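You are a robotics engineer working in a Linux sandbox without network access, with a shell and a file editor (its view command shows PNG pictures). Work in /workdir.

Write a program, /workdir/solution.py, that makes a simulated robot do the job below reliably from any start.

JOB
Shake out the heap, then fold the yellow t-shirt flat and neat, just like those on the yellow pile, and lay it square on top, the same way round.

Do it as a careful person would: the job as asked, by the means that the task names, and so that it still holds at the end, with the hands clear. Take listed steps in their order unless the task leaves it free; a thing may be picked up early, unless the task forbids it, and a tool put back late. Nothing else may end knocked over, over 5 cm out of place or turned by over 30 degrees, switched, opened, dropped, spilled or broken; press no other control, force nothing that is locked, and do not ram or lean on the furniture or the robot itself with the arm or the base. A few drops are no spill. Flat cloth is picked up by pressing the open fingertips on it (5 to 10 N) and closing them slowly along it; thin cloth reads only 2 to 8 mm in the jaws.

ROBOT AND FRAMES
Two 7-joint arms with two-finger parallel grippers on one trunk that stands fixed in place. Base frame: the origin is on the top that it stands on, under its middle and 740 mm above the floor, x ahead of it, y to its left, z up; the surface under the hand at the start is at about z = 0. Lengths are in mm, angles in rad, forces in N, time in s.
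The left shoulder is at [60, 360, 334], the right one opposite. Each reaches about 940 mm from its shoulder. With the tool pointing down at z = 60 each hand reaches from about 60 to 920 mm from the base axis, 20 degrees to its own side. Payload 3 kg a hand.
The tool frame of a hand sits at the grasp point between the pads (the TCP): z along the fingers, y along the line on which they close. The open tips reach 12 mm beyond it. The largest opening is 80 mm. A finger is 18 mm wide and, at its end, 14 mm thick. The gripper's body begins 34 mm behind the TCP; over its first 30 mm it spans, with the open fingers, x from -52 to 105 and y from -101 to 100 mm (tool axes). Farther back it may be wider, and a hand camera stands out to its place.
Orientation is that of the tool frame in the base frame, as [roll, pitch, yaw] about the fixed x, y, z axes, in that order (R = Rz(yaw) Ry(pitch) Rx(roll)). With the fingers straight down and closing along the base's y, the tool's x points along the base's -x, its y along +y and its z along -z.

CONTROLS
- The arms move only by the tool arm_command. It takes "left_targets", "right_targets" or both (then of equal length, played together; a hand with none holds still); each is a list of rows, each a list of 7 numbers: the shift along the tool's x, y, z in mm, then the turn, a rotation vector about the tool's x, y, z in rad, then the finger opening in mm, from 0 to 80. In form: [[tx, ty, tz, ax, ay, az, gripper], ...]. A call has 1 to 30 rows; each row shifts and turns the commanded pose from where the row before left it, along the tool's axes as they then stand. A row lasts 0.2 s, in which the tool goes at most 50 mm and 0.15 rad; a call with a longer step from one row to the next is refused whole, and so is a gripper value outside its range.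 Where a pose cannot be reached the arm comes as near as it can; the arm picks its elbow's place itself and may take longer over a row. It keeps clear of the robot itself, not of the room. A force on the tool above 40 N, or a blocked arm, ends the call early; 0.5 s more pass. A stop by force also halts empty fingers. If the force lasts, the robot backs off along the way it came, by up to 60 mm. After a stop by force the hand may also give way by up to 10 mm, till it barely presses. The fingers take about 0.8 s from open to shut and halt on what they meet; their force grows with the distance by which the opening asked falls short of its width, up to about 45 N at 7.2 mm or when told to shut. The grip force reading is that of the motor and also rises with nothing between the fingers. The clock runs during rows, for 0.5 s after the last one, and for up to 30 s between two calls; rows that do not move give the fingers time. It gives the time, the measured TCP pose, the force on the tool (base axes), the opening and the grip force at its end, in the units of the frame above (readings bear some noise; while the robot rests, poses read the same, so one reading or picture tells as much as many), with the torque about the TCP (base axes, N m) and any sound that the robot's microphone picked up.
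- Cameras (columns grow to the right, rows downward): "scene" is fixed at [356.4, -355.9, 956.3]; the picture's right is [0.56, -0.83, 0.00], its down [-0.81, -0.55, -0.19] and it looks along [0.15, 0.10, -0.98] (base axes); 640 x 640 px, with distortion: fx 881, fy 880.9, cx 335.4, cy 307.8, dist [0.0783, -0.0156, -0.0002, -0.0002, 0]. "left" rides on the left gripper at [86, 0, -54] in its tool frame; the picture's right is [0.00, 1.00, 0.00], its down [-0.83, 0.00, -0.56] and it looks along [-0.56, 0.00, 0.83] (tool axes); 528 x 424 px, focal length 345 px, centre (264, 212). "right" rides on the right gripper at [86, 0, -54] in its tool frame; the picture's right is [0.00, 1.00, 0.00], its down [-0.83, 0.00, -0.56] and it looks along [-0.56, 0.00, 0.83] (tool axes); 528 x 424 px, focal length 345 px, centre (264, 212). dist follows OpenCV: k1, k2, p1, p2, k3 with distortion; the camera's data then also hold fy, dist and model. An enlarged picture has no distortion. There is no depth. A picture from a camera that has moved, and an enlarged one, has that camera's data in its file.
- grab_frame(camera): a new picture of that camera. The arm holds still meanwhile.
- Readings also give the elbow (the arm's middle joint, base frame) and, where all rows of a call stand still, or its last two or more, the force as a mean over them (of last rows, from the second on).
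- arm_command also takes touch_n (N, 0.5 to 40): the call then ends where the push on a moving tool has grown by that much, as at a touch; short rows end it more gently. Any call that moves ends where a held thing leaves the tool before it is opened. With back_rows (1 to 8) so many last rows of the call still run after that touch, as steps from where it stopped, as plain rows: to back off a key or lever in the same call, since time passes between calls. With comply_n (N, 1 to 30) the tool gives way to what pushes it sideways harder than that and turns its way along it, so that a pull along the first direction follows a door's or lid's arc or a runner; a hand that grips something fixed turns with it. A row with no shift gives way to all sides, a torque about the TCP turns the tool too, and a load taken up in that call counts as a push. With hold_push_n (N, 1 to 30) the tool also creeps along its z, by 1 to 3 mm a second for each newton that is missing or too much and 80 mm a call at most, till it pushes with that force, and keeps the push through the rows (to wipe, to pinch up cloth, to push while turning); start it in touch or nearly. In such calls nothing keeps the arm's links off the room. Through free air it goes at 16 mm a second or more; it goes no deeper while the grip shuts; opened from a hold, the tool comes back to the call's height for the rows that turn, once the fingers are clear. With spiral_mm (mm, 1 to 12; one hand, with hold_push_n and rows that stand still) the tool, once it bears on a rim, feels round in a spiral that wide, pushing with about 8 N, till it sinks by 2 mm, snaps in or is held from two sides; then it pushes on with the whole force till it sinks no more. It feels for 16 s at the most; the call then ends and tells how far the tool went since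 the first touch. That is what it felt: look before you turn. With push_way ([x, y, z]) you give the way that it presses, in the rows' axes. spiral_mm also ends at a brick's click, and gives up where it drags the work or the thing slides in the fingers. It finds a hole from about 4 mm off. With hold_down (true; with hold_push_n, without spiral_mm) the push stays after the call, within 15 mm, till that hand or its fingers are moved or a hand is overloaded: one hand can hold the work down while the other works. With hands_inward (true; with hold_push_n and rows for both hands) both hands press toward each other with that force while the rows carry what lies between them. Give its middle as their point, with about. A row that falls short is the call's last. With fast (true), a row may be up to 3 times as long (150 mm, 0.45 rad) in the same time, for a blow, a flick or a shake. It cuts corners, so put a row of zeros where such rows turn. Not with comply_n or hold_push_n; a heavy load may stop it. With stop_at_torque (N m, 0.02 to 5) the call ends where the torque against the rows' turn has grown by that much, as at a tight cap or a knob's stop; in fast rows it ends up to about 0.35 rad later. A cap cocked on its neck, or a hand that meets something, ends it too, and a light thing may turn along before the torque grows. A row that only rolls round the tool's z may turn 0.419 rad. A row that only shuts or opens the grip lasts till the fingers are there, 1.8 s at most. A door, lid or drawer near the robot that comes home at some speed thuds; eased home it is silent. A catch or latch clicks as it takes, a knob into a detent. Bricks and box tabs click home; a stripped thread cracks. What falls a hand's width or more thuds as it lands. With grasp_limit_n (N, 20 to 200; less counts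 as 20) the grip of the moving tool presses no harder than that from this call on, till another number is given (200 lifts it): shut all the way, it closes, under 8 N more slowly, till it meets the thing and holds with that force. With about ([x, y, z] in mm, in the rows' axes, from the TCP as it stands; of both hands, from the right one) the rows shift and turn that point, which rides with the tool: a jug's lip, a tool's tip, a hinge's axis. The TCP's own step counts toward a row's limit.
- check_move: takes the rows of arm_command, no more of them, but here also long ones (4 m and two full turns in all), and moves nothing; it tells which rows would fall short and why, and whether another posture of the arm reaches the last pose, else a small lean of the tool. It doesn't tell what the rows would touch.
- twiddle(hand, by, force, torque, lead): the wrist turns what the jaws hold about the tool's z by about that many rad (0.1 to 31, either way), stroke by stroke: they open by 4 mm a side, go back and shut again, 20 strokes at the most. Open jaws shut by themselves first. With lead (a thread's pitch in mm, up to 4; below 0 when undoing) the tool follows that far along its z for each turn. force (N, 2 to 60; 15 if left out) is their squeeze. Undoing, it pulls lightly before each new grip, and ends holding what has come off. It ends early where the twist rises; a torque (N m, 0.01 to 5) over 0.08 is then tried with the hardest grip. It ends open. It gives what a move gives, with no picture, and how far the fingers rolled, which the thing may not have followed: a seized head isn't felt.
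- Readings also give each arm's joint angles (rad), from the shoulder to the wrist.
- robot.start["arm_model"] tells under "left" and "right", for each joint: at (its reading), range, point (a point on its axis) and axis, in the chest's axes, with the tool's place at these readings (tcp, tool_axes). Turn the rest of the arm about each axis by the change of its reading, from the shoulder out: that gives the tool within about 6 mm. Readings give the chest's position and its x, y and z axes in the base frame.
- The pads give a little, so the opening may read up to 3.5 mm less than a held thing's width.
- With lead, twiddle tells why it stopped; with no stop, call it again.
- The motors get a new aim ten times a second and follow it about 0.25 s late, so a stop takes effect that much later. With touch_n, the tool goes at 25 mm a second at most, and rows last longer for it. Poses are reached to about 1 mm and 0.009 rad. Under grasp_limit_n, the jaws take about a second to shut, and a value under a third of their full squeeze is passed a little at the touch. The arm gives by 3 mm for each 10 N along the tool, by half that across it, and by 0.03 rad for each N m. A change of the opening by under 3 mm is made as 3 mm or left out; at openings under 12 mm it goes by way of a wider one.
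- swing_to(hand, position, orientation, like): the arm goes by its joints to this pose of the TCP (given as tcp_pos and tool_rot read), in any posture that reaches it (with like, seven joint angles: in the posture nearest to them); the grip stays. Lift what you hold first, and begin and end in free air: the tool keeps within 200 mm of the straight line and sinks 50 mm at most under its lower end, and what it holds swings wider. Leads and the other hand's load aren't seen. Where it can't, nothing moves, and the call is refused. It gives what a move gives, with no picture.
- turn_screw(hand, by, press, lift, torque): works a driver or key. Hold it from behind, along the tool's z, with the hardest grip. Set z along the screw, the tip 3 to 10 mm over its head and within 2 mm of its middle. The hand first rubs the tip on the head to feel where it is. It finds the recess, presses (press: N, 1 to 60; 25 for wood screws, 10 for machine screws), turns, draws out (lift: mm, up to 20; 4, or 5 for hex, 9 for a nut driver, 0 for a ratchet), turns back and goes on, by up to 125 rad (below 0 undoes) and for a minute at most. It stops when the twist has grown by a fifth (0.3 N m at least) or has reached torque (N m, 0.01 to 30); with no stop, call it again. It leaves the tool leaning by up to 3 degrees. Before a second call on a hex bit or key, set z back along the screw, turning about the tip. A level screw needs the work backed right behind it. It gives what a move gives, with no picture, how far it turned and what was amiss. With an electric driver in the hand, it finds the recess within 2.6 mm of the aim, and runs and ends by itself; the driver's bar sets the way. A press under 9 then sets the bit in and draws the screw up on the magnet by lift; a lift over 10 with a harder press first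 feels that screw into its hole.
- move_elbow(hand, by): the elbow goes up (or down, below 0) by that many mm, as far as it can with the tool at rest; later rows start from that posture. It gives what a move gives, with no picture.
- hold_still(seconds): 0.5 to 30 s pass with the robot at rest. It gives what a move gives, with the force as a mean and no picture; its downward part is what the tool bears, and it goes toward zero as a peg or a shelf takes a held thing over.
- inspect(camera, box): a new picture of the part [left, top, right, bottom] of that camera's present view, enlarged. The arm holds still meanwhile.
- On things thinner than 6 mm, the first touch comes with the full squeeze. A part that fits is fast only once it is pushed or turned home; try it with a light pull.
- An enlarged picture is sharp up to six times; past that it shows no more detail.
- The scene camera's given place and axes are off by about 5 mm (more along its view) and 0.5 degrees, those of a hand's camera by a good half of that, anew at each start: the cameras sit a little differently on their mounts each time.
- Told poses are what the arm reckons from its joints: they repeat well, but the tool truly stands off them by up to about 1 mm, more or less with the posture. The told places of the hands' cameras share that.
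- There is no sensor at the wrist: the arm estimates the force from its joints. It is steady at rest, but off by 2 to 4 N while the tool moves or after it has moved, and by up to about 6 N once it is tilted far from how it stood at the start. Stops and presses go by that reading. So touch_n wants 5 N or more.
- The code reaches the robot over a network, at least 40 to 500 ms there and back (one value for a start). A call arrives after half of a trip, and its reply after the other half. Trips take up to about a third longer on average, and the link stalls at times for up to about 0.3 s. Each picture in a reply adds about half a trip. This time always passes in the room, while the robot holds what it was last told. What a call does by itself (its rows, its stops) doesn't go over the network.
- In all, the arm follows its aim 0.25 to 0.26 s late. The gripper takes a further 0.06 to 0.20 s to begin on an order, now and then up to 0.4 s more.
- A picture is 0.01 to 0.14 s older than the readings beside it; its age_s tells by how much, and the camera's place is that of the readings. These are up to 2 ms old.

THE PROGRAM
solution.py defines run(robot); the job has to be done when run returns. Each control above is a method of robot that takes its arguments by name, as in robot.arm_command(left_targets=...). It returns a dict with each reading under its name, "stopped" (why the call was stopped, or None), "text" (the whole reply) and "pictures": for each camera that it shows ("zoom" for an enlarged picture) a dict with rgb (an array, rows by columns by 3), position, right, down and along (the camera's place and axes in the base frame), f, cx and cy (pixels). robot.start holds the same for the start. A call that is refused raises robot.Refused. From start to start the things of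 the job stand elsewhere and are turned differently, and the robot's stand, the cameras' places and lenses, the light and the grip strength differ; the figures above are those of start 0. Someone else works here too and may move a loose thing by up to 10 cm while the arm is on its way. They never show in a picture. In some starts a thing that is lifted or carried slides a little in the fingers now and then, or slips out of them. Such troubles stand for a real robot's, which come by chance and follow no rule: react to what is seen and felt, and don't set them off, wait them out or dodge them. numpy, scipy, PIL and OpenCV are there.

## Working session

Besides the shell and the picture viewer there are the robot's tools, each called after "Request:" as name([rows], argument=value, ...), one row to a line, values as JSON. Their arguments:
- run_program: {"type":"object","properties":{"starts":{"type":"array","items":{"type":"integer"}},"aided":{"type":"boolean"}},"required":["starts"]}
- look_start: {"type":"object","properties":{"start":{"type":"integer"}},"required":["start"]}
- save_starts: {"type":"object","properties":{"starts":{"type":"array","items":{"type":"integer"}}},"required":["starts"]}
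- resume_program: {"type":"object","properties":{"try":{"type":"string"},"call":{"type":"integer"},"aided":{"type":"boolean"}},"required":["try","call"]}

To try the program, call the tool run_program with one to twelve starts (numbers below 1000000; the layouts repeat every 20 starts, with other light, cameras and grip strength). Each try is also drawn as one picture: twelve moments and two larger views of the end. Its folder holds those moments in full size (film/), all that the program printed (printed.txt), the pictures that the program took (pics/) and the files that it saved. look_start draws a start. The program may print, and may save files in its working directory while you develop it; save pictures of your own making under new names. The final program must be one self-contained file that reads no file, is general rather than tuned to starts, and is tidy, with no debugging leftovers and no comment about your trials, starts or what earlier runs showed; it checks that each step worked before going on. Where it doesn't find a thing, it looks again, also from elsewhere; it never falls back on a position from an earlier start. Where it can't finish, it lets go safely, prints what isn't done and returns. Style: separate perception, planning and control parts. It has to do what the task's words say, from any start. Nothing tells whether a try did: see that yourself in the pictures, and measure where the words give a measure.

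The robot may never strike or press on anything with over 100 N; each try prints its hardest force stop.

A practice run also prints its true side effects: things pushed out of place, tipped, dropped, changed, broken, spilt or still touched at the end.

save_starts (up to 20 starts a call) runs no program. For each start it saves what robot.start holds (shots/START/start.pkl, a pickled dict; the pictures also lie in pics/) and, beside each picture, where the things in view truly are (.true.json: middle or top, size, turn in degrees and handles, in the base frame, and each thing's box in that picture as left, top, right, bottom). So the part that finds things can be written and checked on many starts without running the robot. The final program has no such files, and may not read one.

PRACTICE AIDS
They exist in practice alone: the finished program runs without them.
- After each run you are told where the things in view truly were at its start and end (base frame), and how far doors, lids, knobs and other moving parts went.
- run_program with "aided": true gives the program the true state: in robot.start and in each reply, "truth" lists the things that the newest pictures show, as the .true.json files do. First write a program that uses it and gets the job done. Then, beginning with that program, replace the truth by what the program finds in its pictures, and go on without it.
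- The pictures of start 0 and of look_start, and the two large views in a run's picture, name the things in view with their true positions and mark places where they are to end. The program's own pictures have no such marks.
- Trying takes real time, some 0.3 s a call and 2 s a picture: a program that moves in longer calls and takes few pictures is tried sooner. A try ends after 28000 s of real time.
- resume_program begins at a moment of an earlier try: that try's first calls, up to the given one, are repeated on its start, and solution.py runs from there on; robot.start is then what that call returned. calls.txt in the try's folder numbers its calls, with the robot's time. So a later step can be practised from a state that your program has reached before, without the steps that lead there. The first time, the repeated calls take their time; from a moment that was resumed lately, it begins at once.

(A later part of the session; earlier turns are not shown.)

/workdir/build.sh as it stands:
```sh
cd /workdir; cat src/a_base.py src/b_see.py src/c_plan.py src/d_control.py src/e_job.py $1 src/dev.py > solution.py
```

```bash
cd /workdir; cat src/c_plan.py
```

```text
# ---------------------------------------------------------------- planning

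SHOULDER = {"left": np.array([60.0, 360.0, 334.0]), "right": np.array([60.0, -360.0, 334.0])}
SURVEY = pose((430, -240), 500, 0, 34)
PILE_VIEWS = (pose((250, -550), 380, 0, 34), pose((300, -620), 520, 0, 26))
PARK = pose((480, 230), 420, -30)
POSTURES = {"left": [0.3, -0.38, 0.0, 2.24, 0.0, 1.28, -0.22], "right": [0.11, -0.14, 0.11, 1.76, 0.15, 2.09, 0.25]}
# What stands round the free part of the table: x from, x to, y from, y to, height.
SURROUNDINGS = np.array([(740, 900, -900, 400, 900), (528, 740, -175, 250, 40), (542, 740, -175, 250, 80),
                         (557, 740, -175, 250, 130), (575, 740, -175, 250, 270), (105, 370, 28, 260, 28),
                         (-100, 95, 45, 260, 110), (-60, 55, -55, 55, 140), (450, 640, -740, -525, 52),
                         (-60, 135, -440, -280, 400)], float)
# The corners of a hand's body, then its fingertips; and balls (x, y, z, radius) that fill hand and wrist. Tool axes.
HAND_POINTS = np.array([(x, y, z) for z in (-34, -80) for x, y in ((105, 25), (105, -25), (32, 100), (32, -100), (-32, 100),
                                                                    (-32, -100), (-52, 0), (0, 50), (0, -50))]
                       + [(x, y, 10) for x in (-9, 9) for y in (-32, 32)], float)
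HAND_BALLS = np.array([(0, 0, -260, 42), (0, 0, -207, 45), (0, 0, -160, 47), (0, 0, -115, 42), (0, -68, -66, 30),
                       (0, 0, -66, 40), (0, 68, -66, 30), (82, 0, -56, 24)], float)
UPPER_ARM, FOREARM = 326.0, 393.0
WRIST_MIDDLE = {"left": -45.0, "right": 45.0}
ELBOW_OUT = {"left": 0.3, "right": 0.0}
TRAVEL_HEIGHT = 300.0

LAY = Frame((450, -378), 125)  # where the open shirt is laid, from the middle of its hem
TURNED = Frame((320, -352), 30)  # where the packet is laid face up, from the middle of its cross fold
ASIDE = Frame((440, -335), 5)  # the middle of a packet that is taken back from the pile
WIDTH = 186.0  # of the folded shirt
LENGTH = 220.0  # from the collar's tips to the cross fold
# From the middle of the shirt to a side fold, by the distance from the hem. The lower half, which ends
# up underneath, is a little narrower: it stays hidden, and its wider flaps stay shut when the packet hangs.
SIDE_FOLD = np.poly1d([0.028, 85.0])
SHOULDER_HOLD, HEM_HOLD = 100.0, 72.0  # from the middle of the shirt to the pinches that make that fold


def on_tool(poses, points):
    return poses[:, None, :3] + points @ tool_axes(poses).transpose(0, 2, 1)


def arm_shape(hand, poses):
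    """For each pose: how far the wrist is from the shoulder, and balls that stand for the arm with its elbow up."""
    shoulder, fingers = SHOULDER[hand], tool_axes(poses)[:, :, 2]
    flange = poses[:, :3] - 207 * fingers
    radial = unit((flange - shoulder) * [1, 1, 0])
    toward = straight = square_to(fingers, radial)
    side = np.cross([0, 0, 1], radial)
    aloft = [0, 0, 1] + ELBOW_OUT[hand] * side
    for _ in range(3):
        out = square_to(fingers, toward)
        wrist = flange - 88 * out
        span, way = norm(wrist - shoulder)[:, None], unit(wrist - shoulder)
        part = np.clip((UPPER_ARM ** 2 - FOREARM ** 2 + span ** 2) / (2 * span), -UPPER_ARM, UPPER_ARM)
        height, up = np.sqrt(UPPER_ARM ** 2 - part ** 2), square_to(way, aloft)
        elbow = shoulder + part * way + height * up
        toward = flange - elbow - 82 * unit(height * way + (span - part) * up)
        toward += straight * np.maximum(0, 50 - (toward * straight).sum(1))[:, None]
    bulge = wrist - 88 * np.sign(shoulder[1]) * np.cross(out, fingers)
    links = np.concatenate([np.linspace(shoulder - 70 * side, shoulder + 70 * side, 3, axis=1), np.linspace(shoulder, elbow, 4, axis=1)[:, 1:],
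                            np.linspace(elbow, wrist, 6, axis=1)[:, 1:], np.linspace(bulge, bulge + 0.4 * (elbow - wrist), 3, axis=1),
                            on_tool(poses, HAND_BALLS[:, :3])], axis=1)
    return span[:, 0], links


ARM_RADII = np.array([62] * 6 + [58, 55, 52, 50, 50, 47, 38, 30] + list(HAND_BALLS[:, 3]))


def arm_gap(left, right):
    return (norm(left[..., :, None, :] - right[..., None, :, :]) - ARM_RADII[:, None] - ARM_RADII).min((-1, -2))


class Planner:
    """Chooses hand poses that the arms reach and that keep clear of the room and of each other.
    A strain is how much of a safety margin a pose uses up; at 1 nothing of it is left."""

    def __init__(self):
        self.pile = None

    def own_strain(self, hand, poses):
        span, links = arm_shape(hand, poses)
        x, y, z = np.hstack([links[:, 9:16], on_tool(poses, HAND_POINTS)]).transpose(2, 0, 1)
        boxes = np.vstack([SURROUNDINGS] + ([self.pile.box()] if self.pile else [])).T[:, :, None, None]
        room = np.max([boxes[0] - x, x - boxes[1], boxes[2] - y, y - boxes[3], z - boxes[4]], axis=0).min(0)
        room[:, :7] -= ARM_RADII[9:16]
        room = np.minimum(room.min(1), z[:, :-4].min(1))
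        return np.maximum(0, np.column_stack([(275 - span) / 45, (span - 675) / 32, (12 - room) / 13])), links

    @staticmethod
    def pair_strain(left, right):
        return np.maximum(0, (62 - arm_gap(left, right)) / 54)

    def pinches(self, wishes, level=2.0):
        """Grips for wishes (point, heading to close along, liked yaw or None) by hand; and their cost."""
        best = {}
        for hand, (point, closing, liked) in wishes.items():
            bearing = heading(point - SHOULDER[hand][:2])
            middle, poses, costs = bearing + WRIST_MIDDLE[hand], [], []
            for swerve, half_turn, pitch in product(range(-75, 91, 15), (0, 180), range(-36, 37, 6)):
                yaw = middle + wrap(closing - 90 + swerve + half_turn - middle)
                if abs(yaw - middle) < 152 and (liked is None or abs(yaw - liked) < 95):
                    poses.append(touching(point, level, yaw, pitch))
                    costs.append(abs(swerve) + 0.5 * abs(pitch) + 0.3 * abs(yaw - (bearing if liked is None else liked)))
            strain, links = self.own_strain(hand, np.array(poses))
            costs = costs + 80 * (strain ** 2).sum(1) + 1000 * (strain.max(1) > 1)
            order = np.argsort(costs)[:50]
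            best[hand] = np.array(poses)[order], costs[order], links[order]
        if len(best) == 2:
            strain = self.pair_strain(best["left"][2][:, None], best["right"][2][None])
            costs = best["left"][1][:, None] + best["right"][1] + 80 * strain ** 2 + 1000 * (strain > 1)
            picks = dict(zip(HANDS, np.unravel_index(costs.argmin(), costs.shape)))
        else:
            picks = {h: 0 for h in best}
        if costs.min() > 1000:
            raise Setback("no way to reach %s" % [np.round(wish[0]).tolist() for wish in wishes.values()])
        return {h: best[h][0][k] for h, k in picks.items()}, costs.min()

    def side_by_side(self, frame, points, level, lean, scoop=0.0):
        """Grips close together that shut along this frame, moved along it as far as the left arm's reach calls for.
        The right hand leans this much away from its base. At a thick edge, the scoop angle sets the outer fingers down on the table."""
        for swerve, shift in [(0, 0), (6, 0)] + [(12, shift) for shift in range(0, 50, 5)]:
            left, right = (points[h] + frame.way((shift, 0)) for h in HANDS)
            grips = dict(left=touching(left, level, frame.angle - 270 + swerve, -22, -scoop),
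                         right=touching(right, level, frame.angle - 90, lean, scoop))
            if self.own_strain("left", grips["left"][None])[0].max() < 0.8:
                return grips
        raise Setback("the left hand cannot reach its corner")

    def tracks(self, now, opening, legs):
        """Poses and finger openings, row by row, for legs: poses by hand, with 'speed' in mm/s,
        'rows' at least, 'open' in mm, and 'exact' or 'steady' where the hands may not lean to make room
        at the leg's end or on the way there."""
        hands = [h for h in HANDS if any(h in leg for leg in legs)]
        track, openings, exact = {h: [now[h]] for h in HANDS}, {h: [opening[h]] for h in hands}, []
        for leg in legs:
            change = {h: leg[h] - track[h][-1] if h in leg else np.zeros(6) for h in HANDS}
            step = leg.get("speed", 240.0) * 0.2
            turn = np.clip(step / 6, 8, 18)
            count = int(np.ceil(max(leg.get("rows", 1), *(max(norm(c[:3]) / step, norm(c[3:]) / turn) for c in change.values()))))
            for h in HANDS:
                track[h] += [track[h][-1] + change[h] * k / count for k in range(1, count + 1)]
            for h in hands:
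                openings[h] += [leg["open"] if h in leg and "open" in leg else openings[h][-1]] * count
            exact += ["steady" in leg] * (count - 1) + ["steady" in leg or "exact" in leg]
        return self.leant({h: np.array(t[1:]) for h, t in track.items()}, hands, np.array(exact)), {h: o[1:] for h, o in openings.items()}

    def leant(self, track, hands, exact):
        """The tracks of these hands, leant smoothly and no more than reach and room call for."""
        shape = (len(exact), len(hands), 2)
        resting = {h: arm_shape(h, track[h])[1] for h in HANDS if h not in hands}

        def poses(leans):
            return {h: track[h] + np.pad(leans[:, k], ((0, 0), (4, 0))) for k, h in enumerate(hands)}

        def strains(leans):
            own = {h: self.own_strain(h, p) for h, p in poses(leans).items()}
            links = dict(resting, **{h: o[1] for h, o in own.items()})
            return np.column_stack([o[0] for o in own.values()] + [self.pair_strain(links["left"], links["right"])])

        def cost(flat):
            leans = flat.reshape(shape)
            strain = 4000 * (strains(leans) ** 2).sum(1)
            nudges = 0.02 * np.eye(2 * len(hands)).reshape(-1, *shape[1:])
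            slope = np.column_stack([(4000 * (strains(leans + n) ** 2).sum(1) - strain) / 0.02 for n in nudges]).reshape(shape)
            steps = np.diff(leans, axis=0, prepend=0)
            slope += 2 * leans - 2 * 15 * np.diff(steps, axis=0, append=0)
            return strain.sum() + (leans ** 2).sum() + 15 * (steps ** 2).sum(), slope.ravel()

        leans = np.zeros(shape)
        if strains(leans)[~exact].any():
            limits = np.repeat(np.where(exact, 0.0, 55.0), 2 * len(hands))
            leans = minimize(cost, leans.ravel(), jac=True, method="L-BFGS-B", bounds=list(zip(-limits, limits)),
                             options=dict(maxiter=40, ftol=1e-4)).x.reshape(shape)
        worst = strains(leans)
        worst[:, -1] *= 0.7
        note('  plan', len(exact), 'strain', worst.max(0), 'at', worst.max(1).argmax(), 'lean', np.abs(leans).max((0, 2)))
        if worst[2:].max(initial=0) > 1.3:
            raise Setback("no room for the arms")
        return poses(leans)

    def carry(self, source, levels, target, length, inset):
        """A grip on a packet's cross fold, and legs that hang the packet from it and lay it into another frame.
        The hand keeps one lean from first to last, the least that the arm needs: a change would set the packet askew."""
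        plans = []
        for tip, pitch in product((25, 12, 0), range(0, 43, 3)):
            grip = touching(source.place((inset - length / 2, 0)), levels[0] + 8, source.angle - 90, pitch, 9.0)
            lift = [moved(grip, source.way((0.6 * back, 0)), rise) for back, rise in laying(length, 0)[-2::-1]]
            lay = [tipped(touching(target.place((HOLD - length / 2 + back, 0)), levels[1] + 14 + rise, target.angle - 90, pitch),
                          target.way((1, 0)), tip * (1 - rise / length)) for back, rise in laying(length - HOLD, DRAG)]
            hanging = [pose(p, TRAVEL_HEIGHT, *p[3:]) for p in (lift[-1], lay[0])]
            legs = ([dict(right=p) for p in lift + hanging[:1]] + route("right", *hanging, speed=200) + [dict(right=lay[0]), dict(right=lay[0], rows=4)]
                    + [dict(right=p, speed=130) for p in lay[1:]])
            off = moved(lay[-1], target.way((-24, 0)), 50)
            strain = self.own_strain("right", np.array([grip, off] + [leg["right"] for leg in legs]))[0].max()
            plans.append((max(strain, 0.8), pitch - 2 * tip, grip, steady(legs)))
        strain, pitch, grip, legs = min(plans, key=lambda plan: plan[:2])
        note('carry plan', strain, pitch, grip, legs[-1]['right'])
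        if strain > 1.25:
            raise Setback("no way to carry the packet")
        return {"right": grip}, legs


HOLD = 26.0  # from a packet's cross fold to the fingers that have gathered it
DRAG = 45.0


def laying(length, drag):
    """How far back from its end, and how high, a hand goes that lays down what hangs this long and drags it straight."""
    return [(min(share, 1) * (length + 10) + drag * share ** 0.5, share * length) for share in (1.08, 0.92, 0.6, 0.4, 0.2, 0.08, 0.0)]


def steady(legs):
    return [dict(leg, steady=True) for leg in legs]


def raised(poses, z, **options):
    return dict({h: moved(p, z=z) for h, p in poses.items()}, **options)


def shaking(leg, stroke):
    high = {h: leg[h] for h in HANDS if h in leg}
    low = raised(high, -stroke)
    return [dict(low, speed=745), low, dict(high, speed=745), high] * 2


def route(hand, start, goal, speed=600, **options):
    """Legs that take a hand round its shoulder to a pose, turning early."""
    centre = SHOULDER[hand][:2]
    polar = np.array([[heading(p[:2] - centre), norm(p[:2] - centre)] for p in (start, goal)])
    legs = []
    for share in (1 / 3, 2 / 3, 1):
        bearing, radius = polar[0] + share * (polar[1] - polar[0])
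        p = start + min(1, 1.5 * share) * (goal - start)
        p[:2] = centre + radius * direction(bearing)
        legs.append({hand: p, "speed": speed, **options})
    return legs


def line_heading(pair):
    return 90 + wrap(heading((pair["left"] - pair["right"])[:2]) - 90)


def hoisting(grips, top, speed=350, shift=(0, 0)):
    """Legs that lift cloth with both hands and turn it about their middle into a pair of poses."""
    legs = [dict({h: moved(p, shift, 180) for h, p in grips.items()}, speed=speed)]
    pairs = legs[0], top
    axes, spans = [line_heading(pair) for pair in pairs], [norm((pair["left"] - pair["right"])[:2]) for pair in pairs]
    count = 1 + int(abs(axes[1] - axes[0]) / 20)
    for share in np.arange(1, count + 1) / count:
        left, right = (pairs[0][h] + share * (top[h] - pairs[0][h]) for h in HANDS)
        middle, half = (left[:2] + right[:2]) / 2, direction(np.interp(share, (0, 1), axes)) * np.interp(share, (0, 1), spans) / 2
        left[:2], right[:2] = middle + half, middle - half
        legs.append(dict(left=left, right=right, speed=speed))
    return legs


def tip_wish(cloth, tip, inset):
    inward = cloth.inward(tip)
    return tip + inset * inward, heading(inward) + 90, None


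def trailing_path(grips):
    """Hangs the cloth from the right hand, shakes it, and trails it down in a line that ends at the far right."""
    top, line = dict(right=pose((340, -130), 640, 35, -10), speed=500), Frame((560, -430), 127)
    start = pose(line.place((500, 0)), 530, 35)
    return [raised(grips, 220, speed=400), top, *shaking(top, 145), dict(right=start, speed=300), dict(right=start, rows=2),
            dict(right=pose(line.place((40, 0)), 40, 0), speed=300), dict(right=pose(line.origin, 25, 0))]


def spreading_path(grips):
    """Hangs the cloth between two tips, shakes it, and lays it down trailing away from the robot."""
    line, span = Frame((265, -228), 115), min(norm((grips["left"] - grips["right"])[:2]), 485)
    turn = line.angle - line_heading(grips)
    yaws = dict(left=np.clip(grips["left"][3] + turn, -110, -20), right=np.clip(grips["right"][3] + turn, -70, 110))

    def pair(out, z, **options):
        return dict({h: pose(line.place((side * span / 2, -out)), z, yaws[h]) for h, side in zip(HANDS, (1, -1))}, **options)

    return hoisting(grips, pair(150, 450)) + shaking(pair(150, 450), 120) + [pair(295, 320), pair(295, 320, rows=2), pair(100, 127), pair(0, 30)]


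def turning_path(grips, hem_across, span):
    """Shakes the shirt, which hangs from a shoulder (left hand) and a point of the hem this far from its middle,
    and lays it down turned over. The side beyond the hands falls on top as a fold."""
    turn = LAY.angle - line_heading(grips)

    def pair(z, back, tip=0.0, **options):
        left, right = SHOULDER_HOLD - back, max(hem_across - back, -165)
        length = np.sqrt(span ** 2 - (left - right) ** 2)
        places = dict(left=(max(388, 12 + length), left), right=(max(388 - length, 12), right))
        return dict({h: tipped(pose(LAY.place(places[h]), z, grips[h][3] + turn), LAY.way((0, -1)), tip * (h == "left")) for h in HANDS}, **options)

    top = pair(530, 215)
    return [top, *shaking(top, 120), pair(400, 400), pair(400, 400, rows=3), pair(328, 395), pair(292, 317), pair(245, 250),
            pair(185, 160, 5), pair(125, 88, 10), pair(65, 33, 15), pair(24, 0, 15, speed=150)]


def arch(grips, way, travels, rise):
    """Poses that take each grip in an arch this way by its travel, to land a little higher; and how far along each is."""
    for share in np.array([6, 15, 30, 45, 60, 75, 90, 105, 120, 135, 150, 162, 172, 180, 180]) / 180:
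        out, up = (1 - np.cos(np.pi * share)) / 2, 0.9 * np.sin(np.pi * share)
        yield share, {h: moved(p, way * travels[h] * out, (travels[h] / 2 + 8) * up + rise * share) for h, p in grips.items()}


def side_folding_path(grips, way, pulls, travels):
    """Draws each grip aside by its pull, which smooths the cloth, and folds it over."""
    legs = []
    for share, poses in arch({h: moved(p, pulls[h]) for h, p in grips.items()}, way, travels, 12):
        poses = {h: tipped(pose(p, p[2], p[3], p[4] * max(0, 1 - 2 * share)), -way, 18 * max(0, 2 * share - 1)) for h, p in poses.items()}
        legs.append(dict(poses, speed=260 if legs else 100))
    return legs


def halving_path(grips, strip, travels):
    """Takes the hem over to the collar. Both hands bow and lean away from the right arm's base as they pass it."""
    legs, lack = [], max(0, 250 - (grips["right"][:2] - SHOULDER["right"][:2]) @ strip.way((0, -1)))
    for share, poses in arch(grips, strip.way((1, 0)), travels, 24):
        away = np.sin(np.pi * share ** 2)
        leans = dict(left=5 * share ** 2 - 9 * away, right=7 * away - share ** 2)
        legs.append(dict({h: pose(p[:2] + strip.way((0, -lack * away)), p[2], p[3], p[4] + leans[h]) for h, p in poses.items()},
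                         speed=260 if legs else 100))
    return steady(legs)


def flipping_path(grips, length):
    """Hangs the packet from the ends of its cross fold and lays it down with its other side up."""
    turn, span = TURNED.angle + 90 - line_heading(grips), norm((grips["left"] - grips["right"])[:2]) + 3

    def pair(back, rise, **options):
        return dict({h: pose(TURNED.place((back + 18, side * span / 2)), 28 + rise, grips[h][3] + turn, grips[h][4])
                     for h, side in zip(HANDS, (1, -1))}, **options)

    first, *rest = laying(length - 18, 15)
    hoist = hoisting(grips, pair(120, length + 30), 220, 35 * direction(line_heading(grips)))
    return steady(hoist + [pair(*first), pair(*first, rows=3)] + [pair(*step, speed=150) for step in rest])
```

```bash
cd /workdir; cat src/d_control.py src/dev.py
```

```text
# ---------------------------------------------------------------- control

class Arms:
    """Moves the hands through poses and keeps their last readings."""

    def __init__(self, robot):
        self.robot = robot
        self.readings = robot.start
        self.opening = {h: 80.0 if self.width(h) > 20 else 0.0 for h in HANDS}
        self.angles = {h: np.zeros(3) for h in HANDS}
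        self._read_angles()

    def _read_angles(self):
        for hand in HANDS:
            axes = Rotation.from_euler("xyz", self.readings[hand + "_tool_rot"]).as_matrix()
            angles = Rotation.from_matrix(axes @ FINGERS_DOWN).as_euler("ZYX", degrees=True)
            angles[0] = self.angles[hand][0] + wrap(angles[0] - self.angles[hand][0])
            self.angles[hand] = angles

    def width(self, hand):
        return self.readings[hand + "_gripper_width"]

    def pose(self, hand):
        return np.array([*self.readings[hand + "_tcp_pos"], *self.angles[hand]])

    def poses(self, hands=HANDS):
        return {h: self.pose(h) for h in hands}

    def _send(self, rows, **options):
        self.readings = self.robot.arm_command(**{h + "_targets": r for h, r in rows.items()}, **options)
        for hand in rows:
            self.opening[hand] = rows[hand][-1][6]
        if self.readings["stopped"]:
            self._read_angles()
            raise Setback(self.readings["stopped"])

    def play(self, tracks, openings):
        """Runs the hands along tracks, which hold one pose for each row."""
        for first in range(0, len(next(iter(tracks.values()))), 30):
            rows, goals = {}, {}
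            for h, track in tracks.items():
                poses = np.vstack([self.pose(h), track[first:first + 30]])
                back = tool_axes(poses[:-1]).transpose(0, 2, 1)
                shifts = (back @ np.diff(poses[:, :3], axis=0)[:, :, None])[:, :, 0]
                turns = Rotation.from_matrix(back @ tool_axes(poses[1:])).as_rotvec()
                rows[h] = np.column_stack([shifts, turns, openings[h][first:first + 30]])
                goals[h], self.angles[h] = poses[-1], poses[-1, 3:]
            fast = any(norm(r[:, :3]).max() > 49.9 or norm(r[:, 3:6]).max() > 0.149 for r in rows.values())
            self._send({h: r.tolist() for h, r in rows.items()}, **({"fast": True} if fast else {}))
            for h, goal in goals.items():
                off = Rotation.from_euler("xyz", self.readings[h + "_tool_rot"]).inv() * Rotation.from_matrix(tool_axes(goal))
                if norm(self.pose(h)[:3] - goal[:3]) > 15 or off.magnitude() > 0.06:
                    self._read_angles()
                    raise Setback("the %s hand fell short" % h)

    def restore_posture(self, hand, goal, joints):
        """Brings an arm whose elbow has drifted back to these joint angles."""
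        if np.abs(np.subtract(self.readings[hand + "_joint angles"], joints)).max() > 0.35:
            try:
                self.readings = self.robot.swing_to(hand=hand, position=goal[:3].tolist(), like=joints,
                                                    orientation=Rotation.from_matrix(tool_axes(goal)).as_euler("xyz").tolist())
            except self.robot.Refused:
                return
            self.angles[hand] = goal[3:]
            self._read_angles()

    def pinch(self, grips, push, least):
        """Presses the open fingertips, which stand just over these poses, on the cloth and closes them along it.
        Fingers that meet the bare table on both sides of a narrow tip close just above it."""
        def still(opening, lift=0):
            return [0, 0, -lift, 0, 0, 0, opening]

        opening = self.opening[next(iter(grips))]
        for _ in range(3):
            with suppress(Setback):
                self._send({h: [still(opening)] * 5 for h in grips}, hold_push_n=push)
            if all(self.readings[h + "_ft_force"] @ tool_axes(p)[:, 2] < 3 - push for h, p in grips.items()):
                break
        bare = [h for h in grips if self.pose(h)[2] < table_height(grips[h]) + 1.2]
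        pressed = [h for h in grips if h not in bare]
        if bare:
            self._send({h: [still(opening, 3), still(0)] for h in bare})
        if pressed:
            try:
                self._send({h: [still(opening / 2), still(0)] for h in pressed}, hold_push_n=push)
            except Setback:
                self._send({h: [still(0, 1), still(0)] for h in pressed})
        for hand in grips:
            if self.width(hand) < least:
                raise Miss("the %s hand caught too little cloth" % hand)

    def tauten(self, longest):
        """Draws the hands apart until the cloth between them pulls, and tells how far apart they then are."""
        def line():
            return (self.pose("left") - self.pose("right"))[:3]

        count = int(np.clip((longest - norm(line())) / 5, 1, 30))
        with suppress(Setback):
            self._send({h: [[*(step * unit(line()) @ tool_axes(self.pose(h))), 0, 0, 0, 0]] * count
                        for h, step in zip(HANDS, (2.5, -2.5))}, touch_n=6.0)
        note('taut', norm(line()))
        if min(self.width(h) for h in HANDS) < 1.0:
            raise Setback("the shirt has slipped out")
        return norm(line())

    def picture(self, camera):
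        return self.robot.grab_frame(camera=camera)["pictures"][camera]


class Handling:
    """Planned moves of the hands: to look, to take hold and to let go."""

    def __init__(self, arms, planner):
        self.arms, self.planner = arms, planner

    def move(self, *legs):
        self.arms.play(*self.planner.tracks(self.arms.poses(), self.arms.opening, legs))

    def _rising(self):
        low = {h: pose(p, TRAVEL_HEIGHT, p[3]) for h, p in self.arms.poses().items() if p[2] < TRAVEL_HEIGHT - 20}
        return ([dict(low, speed=550)] if low else []), dict(self.arms.poses(), **low)

    def view_from(self, place):
        legs, now = self._rising()
        for hand, goal in (("left", PARK), ("right", place)):
            if norm(now[hand] - goal) > 8:
                legs += route(hand, now[hand], goal, open=80)
        self.move(*legs, dict(right=place, exact=True))
        self.arms.restore_posture("left", PARK, POSTURES["left"])
        if place is SURVEY:
            self.arms.restore_posture("right", SURVEY, POSTURES["right"])
        return self.arms.picture("right")

    def take(self, grips, opening, push=6.0, least=1.0):
        note('grips', grips)
        legs, now = self._rising()
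        for hand in reversed([h for h in HANDS if h in grips]):
            legs += route(hand, now[hand], moved(grips[hand], z=TRAVEL_HEIGHT), open=opening)
        legs.append(raised(grips, 90, speed=550))
        self.move(*legs, *(dict({h: backed(p, gap) for h, p in grips.items()}, exact=True) for gap in (32, 6)))
        self.arms.pinch(grips, push, least)

    def let_go(self, hands, opening, way=None):
        """Opens the fingers and lifts them away; given a way, they brush the gathered cloth down toward it first."""
        here = self.arms.poses(hands)
        off = here if way is None else {h: moved(p, 24 * way, 14) for h, p in here.items()}
        self.move(dict(here, open=opening, exact=True), dict(off, speed=120, exact=True), raised(off, 80, speed=200))

    def clear(self):
        """Lets go of whatever is held, low over the table, and raises the hands."""
        high = {h: pose(p, 120, p[3]) for h, p in self.arms.poses().items() if p[2] > 120 and 1 < self.arms.width(h) < 15}
        with suppress(Setback):
            if high:
                self.move(high)
        with suppress(Setback):
            self.arms.play({h: np.array([p] * 2) for h, p in self.arms.poses().items()}, {h: [40.0] * 2 for h in HANDS})
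        for lift in (60, 370):
            with suppress(Setback):
                self.move(dict({h: moved(p, z=np.clip(370 - p[2], 0, lift)) for h, p in self.arms.poses().items()}, speed=400))


import time as _t, json as _j, traceback as _tb
_log=open('log.txt','w'); _log.write(_t.strftime('%H:%M:%S\n'))
def _f(x):
    if isinstance(x,dict): return '{'+' '.join(f'{k}:{_f(v)}' for k,v in x.items())+'}'
    if isinstance(x,(list,tuple,np.ndarray)): return '['+' '.join(_f(v) for v in x)+']'
    if isinstance(x,(float,np.floating)): return '%.0f'%x if abs(x)>=20 else '%.2f'%x
    return str(x)
def note(*a):
    _log.write(' '.join(_f(x) for x in a)+'\n'); _log.flush()
class _Spy:
    def __init__(s,r): s._r=r; s.start=r.start; s.Refused=r.Refused; s.n=0; s.t0=_t.time()
    def __getattr__(s,name):
        def call(**kw):
            r=getattr(s._r,name)(**kw); s.n+=1
            if 'left_tcp_pos' in r:
                hs=[h for h in HANDS if h+'_targets' in kw] or HANDS
                note(' #%d t=%.1f/%d'%(s.n,r['t'],_t.time()-s.t0),'PUSH' if 'hold_push_n' in kw else '' if name=='arm_command' else name,*[f"{h[0]}{_f(r[h+'_tcp_pos'])} w{r[h+'_gripper_width']} F{np.round(r[h+'_ft_force']).astype(int).tolist()} q3={r[h+'_joint angles'][2]:.1f} e{_f(r[h+'_elbow'])}" for h in hs],(r['stopped'] or '')[:110],*[l[:200] for l in r['text'].split('\n') if 'out of reach' in l or 'sound' in l or 'heard' in l])
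            elif 'truth' in r:
                T=r['truth']; T=T['things'] if isinstance(T,dict) else T
                for t in T:
                    if t['name']=='yellow t-shirt': note(' #%d TRUE'%s.n,kw.get('camera'),t.get('own_corners'),t.get('neck'),t.get('lies_open'),t.get('top_z'),'box',t.get('corners'))
            elif name=='grab_frame': note(' #%d PIC'%s.n,kw['camera'])
            return r
        return call
_run=run
def run(robot):
    try: _run(_Spy(robot))
    except Exception as e:
        note('EXC',_tb.format_exc()[-600:]); print('EXC',repr(e)[:150])
TIME_LIMIT = 520.0
```

```bash
cd /workdir; cat src/e_job.py; cat x/car.py; cat x/pat.py; cat t_x.py
```

```text
# ---------------------------------------------------------------- the job

TIME_LIMIT = 2400.0


class Job:
    """Each step looks at the shirt, does one thing to it and names the step that comes next."""

    def __init__(self, robot):
        self.arms, self.planner = Arms(robot), Planner()
        self.hands = Handling(self.arms, self.planner)
        self.misses = self.stackings = 0
        self.lays, self.was_face_down, self.on_print = [], False, None

    def run(self):
        step = self.begin
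        for _ in range(200):
            if step is None or self.arms.readings["t"] > TIME_LIMIT:
                break
            try:
                note('STEP', step.__name__)
                step, self.misses = step(), 0
            except Setback as setback:
                note('SETBACK', str(setback)[:150])
                self.misses += 1
                self.hands.clear()
                if not isinstance(setback, Miss) or self.misses > 4:
                    step, self.misses = self.begin, 0
        if step is not None:
            self.hands.clear()
            print("Not done: the shirt does not lie folded and square on the pile.")

    def deeper(self):
        """How much farther in from the cloth's edge to pinch, after pinches that caught nothing."""
        return 5.0 * self.misses

    def look_at_pile(self):
        for place in PILE_VIEWS:
            pile = find_pile(self.hands.view_from(place))
            if pile:
                self.planner.pile = pile
                return
        if not self.planner.pile:
            raise Setback("the pile is not in view")

    def loose_cloth(self, places):
        """The largest piece of yellow cloth beside the pile, from the first of these places that shows one."""
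        for place in places:
            picture = self.hands.view_from(place)
            for patch in cloth_patches(picture, 4.0, self.planner.pile.hides(picture, 4.0)):
                return patch
        return None

    def survey(self, name):
        cloth = self.loose_cloth([SURVEY])
        if not cloth:
            raise Setback("the shirt is not in view")
        note('look', name, cloth.area)
        return cloth

    def take(self, wishes, opening, level=2.0):
        grips, _ = self.planner.pinches(wishes, level)
        self.hands.take(grips, opening)
        return grips

    def hang(self, grips):
        self.hands.move(*trailing_path(grips))
        self.hands.let_go(["right"], 40)
        return self.stretch_out

    def hang_by(self, cloth, tips):
        """Hangs the cloth up by the one of these tips that is the most pointed and the easiest to reach."""
        def effort(tip):
            try:
                return len(cloth.near(tip)) / 25 + self.planner.pinches({"right": tip_wish(cloth, tip, 25)})[1] / 2
            except Setback:
                return np.inf

        return self.hang(self.take({"right": tip_wish(cloth, min(tips, key=effort), 25 + self.deeper())}, 40))

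    def turn_by(self, shirt, hem, hem_across):
        """Takes the shirt by this point of its hem and by the shoulder above, pulls it taut and turns it over."""
        across = np.clip(collar_tip(shirt)[1], -58, -48) + 53 - SHOULDER_HOLD
        shoulder = shirt.place(outermost(shirt, shirt.patch, (1, 0), across - 3, across + 3) - (18 + self.deeper(), 0))
        axis = line_heading(dict(left=shoulder, right=hem))
        grips = self.take(dict(left=(shoulder, axis + 90, axis - 180), right=(hem, axis + 90, axis - 180 * (axis > 100))), 40)
        self.hands.move(*hoisting(grips, turning_path(grips, hem_across, min(norm(shoulder - hem) - 5, 355))[0]))
        self.hands.move(*turning_path(grips, hem_across, self.arms.tauten(410) - 4))
        self.hands.let_go(HANDS, 30)
        return self.fold_sides

    def carry(self, source, levels, target, length):
        grips, legs = self.planner.carry(source, levels, target, length, 18 + self.deeper())
        self.hands.take(grips, 60, 8.0, 3.6)
        self.hands.move(*legs)
        self.hands.let_go(["right"], 26, target.way((-1, 0)))

    def begin(self):
        self.hands.clear()
        self.look_at_pile()
        self.stackings = 0
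        return self.shake_out

    def shake_out(self):
        cloth = self.loose_cloth([SURVEY, *PILE_VIEWS])
        if not cloth:
            return self.lift_off_pile
        note('look heap', cloth.area)
        return self.hang_by(cloth, cloth.corners())

    def lift_off_pile(self):
        """Feels for the shirt on the pile, spot by spot."""
        pile = self.planner.pile
        spot = pile.place([(20, 0), (-55, -45), (70, 45), (70, -45), (-55, 45)][self.misses])
        return self.hang(self.take({"right": (spot, pile.angle, pile.angle - 90)}, 50, Pile.TOP + 10))

    def stretch_out(self):
        """What hung lowest is a corner of the shirt. Once both ends of the trail are corners, it is spread between them."""
        cloth = self.survey('cone')
        held = cloth.extreme(direction(-55))
        lowest = cloth.farthest_from(held)
        note('length', norm(lowest - held))
        if norm(lowest - held) < 455:
            return self.hang_by(cloth, [lowest])
        grips = self.take({"left": tip_wish(cloth, lowest, 24 + self.deeper()), "right": tip_wish(cloth, held, 20 + self.deeper())}, 40)
        self.hands.move(*spreading_path(grips))
        self.hands.let_go(HANDS, 40)
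        return self.open_out

    def open_out(self):
        """With a hem corner at the right end, the shirt can be taken by that and the shoulder above it."""
        cloth = self.survey('diag')
        left, right = cloth.extreme(direction(115)), cloth.extreme(direction(-65))
        shirt = diagonal_shirt(cloth, right, left, -1)
        if shirt:
            self.lays, self.was_face_down = [], False
            return self.turn_by(shirt, right + (22 + self.deeper()) * cloth.inward(right), 125)
        if diagonal_shirt(cloth, left, right, 1):
            return self.hang_by(cloth, [left])
        return self.hang_by(cloth, [cloth.extreme(direction(degrees)) for degrees in (10, 40)])

    def fold_sides(self):
        """Turns the shirt over until it lies smooth and face down with its near side folded; then folds the far side."""
        cloth = self.survey('line')
        lay = Lay(cloth, LAY)
        shirt, patience = lay.shirt, 1 + 0.12 * len(self.lays)
        face_down = not shows_front(shirt) and not self.was_face_down
        flaws = ((1 - lay.flatness) / 0.17, norm(lay.sleeve_off) / 36, norm(lay.hem_off) / 14, lay.crooked / 6,
                 abs(lay.fold(0) - SIDE_FOLD(0)) / 14, abs(lay.fold(400) - SIDE_FOLD(400)) / 13)
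        note('flaws', face_down, flaws, max(flaws) / patience)
        if not face_down or max(flaws) > patience:
            if len(self.lays) > 6 or max(self.lays[-2:] + [lay.flatness]) < 0.55 and len(self.lays) > 1:
                return self.hang_by(cloth, [shirt.place(collar_tip(shirt))])
            hem = outermost(shirt, cloth, (-1, 0), -HEM_HOLD - 3, -HEM_HOLD + 3) + (22 + self.deeper(), 0)
            step = self.turn_by(shirt, shirt.place(hem), HEM_HOLD)
            self.lays.append(lay.flatness)
            self.was_face_down = face_down
            return step
        opening, inset = 28.0, 8 + self.deeper()
        points = dict(left=lay.sleeve + shirt.way((-13, 9 + inset)), right=lay.hem + shirt.way((16, inset)))
        pulls = dict(left=lay.sleeve_off, right=np.zeros(2))
        ends = {h: shirt.local(p + pulls[h]) for h, p in points.items()}
        travels = {h: 2 * (lay.fold(along) - 2 * SIDE_FOLD(along) - across) - opening - 6 for h, (along, across) in ends.items()}
        note('far fold', ends, travels)
        grips = self.take({h: (p, shirt.angle + 90, shirt.angle - 180) for h, p in points.items()}, opening)
        self.hands.move(*side_folding_path(grips, shirt.way((0, 1)), pulls, travels))
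        self.hands.let_go(HANDS, 24, shirt.way((0, 1)))
        return self.fold_in_half

    def fold_in_half(self):
        cloth = self.survey('strip')
        strip = Packet(cloth, LAY.angle)
        if abs(strip.width - WIDTH) > 30 or strip.length < 405 or strip.sticks_out > 25:
            raise Setback("the sides are not folded straight")
        opening = 34.0
        grips = self.planner.side_by_side(strip, end_corners(strip, cloth, 11 + self.deeper(), 12), 2.0, 18)
        travels = {h: 2 * (strip.length / 2 - LENGTH - strip.local(p[:2])[0]) - opening - 12 for h, p in grips.items()}
        note('half fold', travels)
        self.hands.take(grips, opening)
        try:
            self.hands.move(*halving_path(grips, strip, travels))
            self.hands.let_go(HANDS, 22, strip.way((1, 0)))
        except Setback as e:
            note('SOFT', str(e))
            self.hands.clear()
        return self.turn_face_up

    def turn_face_up(self):
        cloth = self.survey('packet')
        packet = Packet(cloth, LAY.angle)
        if abs(packet.length - LENGTH) > 30 or abs(packet.width - WIDTH) > 28:
            raise Setback("the shirt is not folded in half")
        grips = self.planner.side_by_side(packet, end_corners(packet, cloth, 13 + self.deeper(), 14), 8.0, 22, 6.0)
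        self.hands.take(grips, 50, 8.0, 4.3)
        self.hands.move(*flipping_path(grips, packet.length))
        self.hands.let_go(HANDS, 26, TURNED.way((-1, 0)))
        return self.stack

    def stack(self):
        self.look_at_pile()
        cloth = self.survey('turned')
        packet, flowers = Packet(cloth, TURNED.angle), cloth.prints()
        if not flowers or abs(packet.length - 230) > 35 or abs(packet.width - WIDTH) > 30:
            raise Setback("the packet is not neat")
        self.on_print = Frame(flowers[0].local(packet.origin), packet.angle - flowers[0].angle), packet.length
        note('flower', packet.local(flowers[0].origin), flowers[0].angle - packet.angle)
        self.carry(packet, (0, Pile.TOP), self.aim(), packet.length)
        self.stackings += 1
        return self.inspect

    def aim(self):
        return Frame(self.planner.pile.place((7, 0)), self.planner.pile.angle)

    def inspect(self):
        if self.loose_cloth([SURVEY]):
            raise Setback("the packet is not on the pile")
        picture = self.hands.view_from(PILE_VIEWS[0])
        note('look stacked')
        flowers = [flower for patch in cloth_patches(picture, Pile.TOP + 18) for flower in patch.prints()]
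        if not flowers:
            raise Setback("the packet's front does not show")
        flower, (relative, length) = min(flowers, key=lambda f: norm(f.origin - self.aim().origin)), self.on_print
        packet = Frame(flower.place(relative.origin), flower.angle + relative.angle)
        offset, twist = self.aim().local(packet.origin), wrap(packet.angle - self.aim().angle)
        note('stacked', offset, twist)
        if np.abs(offset).max() + 1.5 * abs(twist) < 22:
            return None
        if self.stackings > 2 or norm(offset) > 60 or abs(twist) > 35:
            raise Setback("the packet does not lie square")
        self.carry(packet, (Pile.TOP, 0), ASIDE, length)
        return self.stack


def run(robot):
    Job(robot).run()

def run(robot):
    job = Job(robot); H=job.hands; A=job.arms
    job.planner.pile=Pile((248,-580),6.9)
    for k,tau,opening,inset,pitch in VARIANTS:
        note('=====',k,tau,opening,inset,pitch)
        cloth=job.survey('turned'); src=Packet(cloth,TURNED.angle); L=src.length
        grip=touching(src.place((inset-L/2,0)),8,src.angle-90,pitch,9.0)
        H.take({'right':grip},opening,8.0,1.0)
        base=pose(grip,grip[2],grip[3],pitch)
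        def at(back,rise,t): return dict(right=tipped(moved(base,src.way((back,0)),rise),src.way((1,0)),t))
        lift=[at(k*h,h,tau*min(1,h/60)) for h in (16,40,80,120)]+[at(min(k*120+50,215),200,tau),at(min(k*120+60,220),265,tau)]
        H.move(*steady(lift+[dict(lift[-1],rows=6)])); A.picture('right')
        tgt=Frame(TURNED.place((113,0)),TURNED.angle-10)
        lay=[tipped(touching(tgt.place((HOLD-L/2+back,0)),14+rise,tgt.angle-90,pitch),tgt.way((1,0)),tau*min(1,rise/L)) for back,rise in laying(L-HOLD,DRAG)]
        H.move(*steady([dict(right=lay[0],speed=150),dict(right=lay[0],rows=4)]+[dict(right=p,speed=130) for p in lay[1:5]])); A.picture('right')
        H.move(*steady([dict(right=p,speed=130) for p in lay[5:]]))
        H.let_go(['right'],26,tgt.way((-1,0)))
    Packet(job.survey('turned'),TURNED.angle)
VARIANTS=[(1.4,-20,60,18,24),(1.4,-20,60,18,24),(1.0,0,60,18,24)]

def run(robot):
    job = Job(robot); H=job.hands
    job.look_at_pile(); pile=job.planner.pile
    def stereo(name,a,b):
        H.view_from(a); H.view_from(b); note('stereo',name)
    def pats(frame,spots,level,opening,spread=None):
        legs=[]
        for k,s in enumerate(spots):
            g=job.planner.pinches({'right':(frame.place(s),frame.angle,frame.angle-90)},level)[0]['right']
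            if not k:
                l,now=H._rising(); legs+=l+route('right',now['right'],moved(g,z=200),open=opening)
            legs+=[dict(right=moved(g,z=50),speed=400,exact=True,open=opening),dict(right=g,speed=120,steady=True),dict(right=g,rows=2,steady=True)]
            if spread: legs+=[dict(right=g,rows=3,steady=True,open=spread)]
            legs+=[dict(right=moved(g,z=50),speed=200,steady=True)]
        H.move(*legs)
    S1,S2=pose((400,-170),330,0,34),pose((400,-60),330,0,34)
    stereo('strip',S1,S2)
    strip=Packet(job.survey('strip'),LAY.angle)
    pats(strip,[(120,-50),(115,15)],7,0)
    stereo('strip patted',S1,S2)
    job.fold_in_half()
    job.turn_face_up()
    stereo('turned',pose((480,-250),330,0,34),pose((480,-360),330,0,34))
    job.stack()
    V1,V2=PILE_VIEWS[0],moved(PILE_VIEWS[0],(90,0))
    stereo('stacked',V1,V2)
    pats(job.aim(),[(0,0),(0,-45),(0,45)],50,80)
    stereo('patted',V1,V2)
    pats(job.aim(),[(-70,0),(0,0),(45,0),(45,-30)],50,0)
    stereo('patted more',V1,V2)
import numpy as np,cv2,mock,os,sys,time
os.system('sh build.sh '+sys.argv[1]); os.chdir('/tmp')
G={}; exec(open('/workdir/solution.py').read(),G)
def patch(poly,fl=None):
    m=np.zeros((980,880),'u1'); cv2.fillPoly(m,[(np.array(poly)-G['MAP_ORIGIN']).astype('i4')],1)
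    c=cv2.findContours(m,cv2.RETR_EXTERNAL,cv2.CHAIN_APPROX_NONE)[0][0]; P=G['Patch'](c,np.zeros((980,880,3),'u1')); P.prints=lambda least=0:[fl] if fl else []; return P
F=G['Frame']; T=G['TURNED']; R=np.array([(-1,-1),(1,-1),(1,1),(-1,1)])/2
P=G['Pile']((247,-580),7); P.hides=lambda *a:None; G['find_pile']=lambda p:P; S=F((309,-192),127); w=174
s=dict(S=patch(S.place(R*(430,w))),P=patch(S.place(R*(220,w+5)+[105,0])),T=patch(T.place(R*(228,190)+[113,0]),T),X=patch(P.place(R*(228,190)+[7,0]),P),N=None)
it=iter(sys.argv[2]); G['cloth_patches']=lambda *a,**k:[x for x in [s[next(it)]] if x]
G['note']=lambda *a:print(' '.join(G['_f'](x) for x in a)) if a[0] in('SETBACK','carry plan','grips','stereo') or (a[0]=='  plan' and max(a[3])>0.9) else None
M=mock.Mock(verbose=False); M.start['left_tcp_pos']=M.start['left_tcp_pos']; G['_run'](M); print(M.t)
```

```bash
cd /workdir; sed -i "s/^F=G\['Frame'\]; /G['Pile'].hides=lambda *a:None; F=G['Frame']; /" t_x.py; python3 t_x.py x/car.py TTTT; sh build.sh x/car.py; tail -3 solution.py
```

```text
   SWING right [-0.29 -0.16  0.47  1.76  0.18  2.1   0.2 ] -> [ 0.11 -0.14  0.11  1.76  0.15  2.09  0.25]
grips {right:[336 -347 23 -60 24 9.00]}
  plan 18 strain [0.00 0.00 1.26 0.00] at 10 lean [0.00]
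grips {right:[336 -347 23 -60 24 9.00]}
  plan 18 strain [0.00 0.00 1.26 0.00] at 10 lean [0.00]
grips {right:[336 -347 23 -60 24 9.00]}
60.69999999999999
    except Exception as e:
        note('EXC',_tb.format_exc()[-600:]); print('EXC',repr(e)[:150])
TIME_LIMIT = 520.0
```

```bash
cd /workdir; sed -i 's/min(k\*120+50,215)/min(k*120+50,185)/; s/min(k\*120+60,220)/min(k*120+60,185)/; s/^VARIANTS=.*/VARIANTS=[(1.4,-20,60,18,24),(1.4,-20,60,18,24)]/' x/car.py; python3 t_x.py x/car.py TTTT; sh build.sh x/car.py
```

```text
   SWING right [-0.29 -0.16  0.47  1.76  0.18  2.1   0.2 ] -> [ 0.11 -0.14  0.11  1.76  0.15  2.09  0.25]
grips {right:[336 -347 23 -60 24 9.00]}
grips {right:[336 -347 23 -60 24 9.00]}
42.49999999999999
```

Request:
resume_program(try="026_start42", call=99, aided=true)

```text
start 42: the program ran to its end; ended at 365 s after 26 calls; force stops 0; side effects: none; picture: runs/027_start42/film.png
truly, at the start (base frame, mm): yellow t-shirt middle [311.0, -352.0, 32.0], its own corners (two of the hem, then the upper outer ends) [[315.0, -431.0, 1.0], [306.0, -359.0, 1.0], [409.0, -303.0, 1.0], [234.0, -407.0, 1.0]], the middle of its top edge [333.0, -268.0, 5.0], 20% lying open; caddy leaflet middle [624.0, 35.0, 133.0], turned -90.0 degrees; checked cloth middle [545.0, -605.0, 18.0], its own corners [[558.0, -573.0, 1.0], [453.0, -569.0, 37.0], [486.0, -541.0, 25.0], [600.0, -737.0, 6.0]], 30% lying open; folded yellow t-shirt middle [252.0, -580.0, 31.0], turned -83.0 degrees; folded yellow t-shirt middle [263.0, -571.0, 10.0], turned -86.0 degrees
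truly, at the end (base frame, mm): yellow t-shirt middle [410.0, -296.0, 15.0], its own corners (two of the hem, then the upper outer ends) [[487.0, -244.0, 2.0], [481.0, -308.0, 1.0], [460.0, -237.0, 27.0], [467.0, -307.0, 15.0]], the middle of its top edge [521.0, -257.0, 2.0], 28% lying open; caddy leaflet middle [624.0, 35.0, 133.0], turned -90.0 degrees
```

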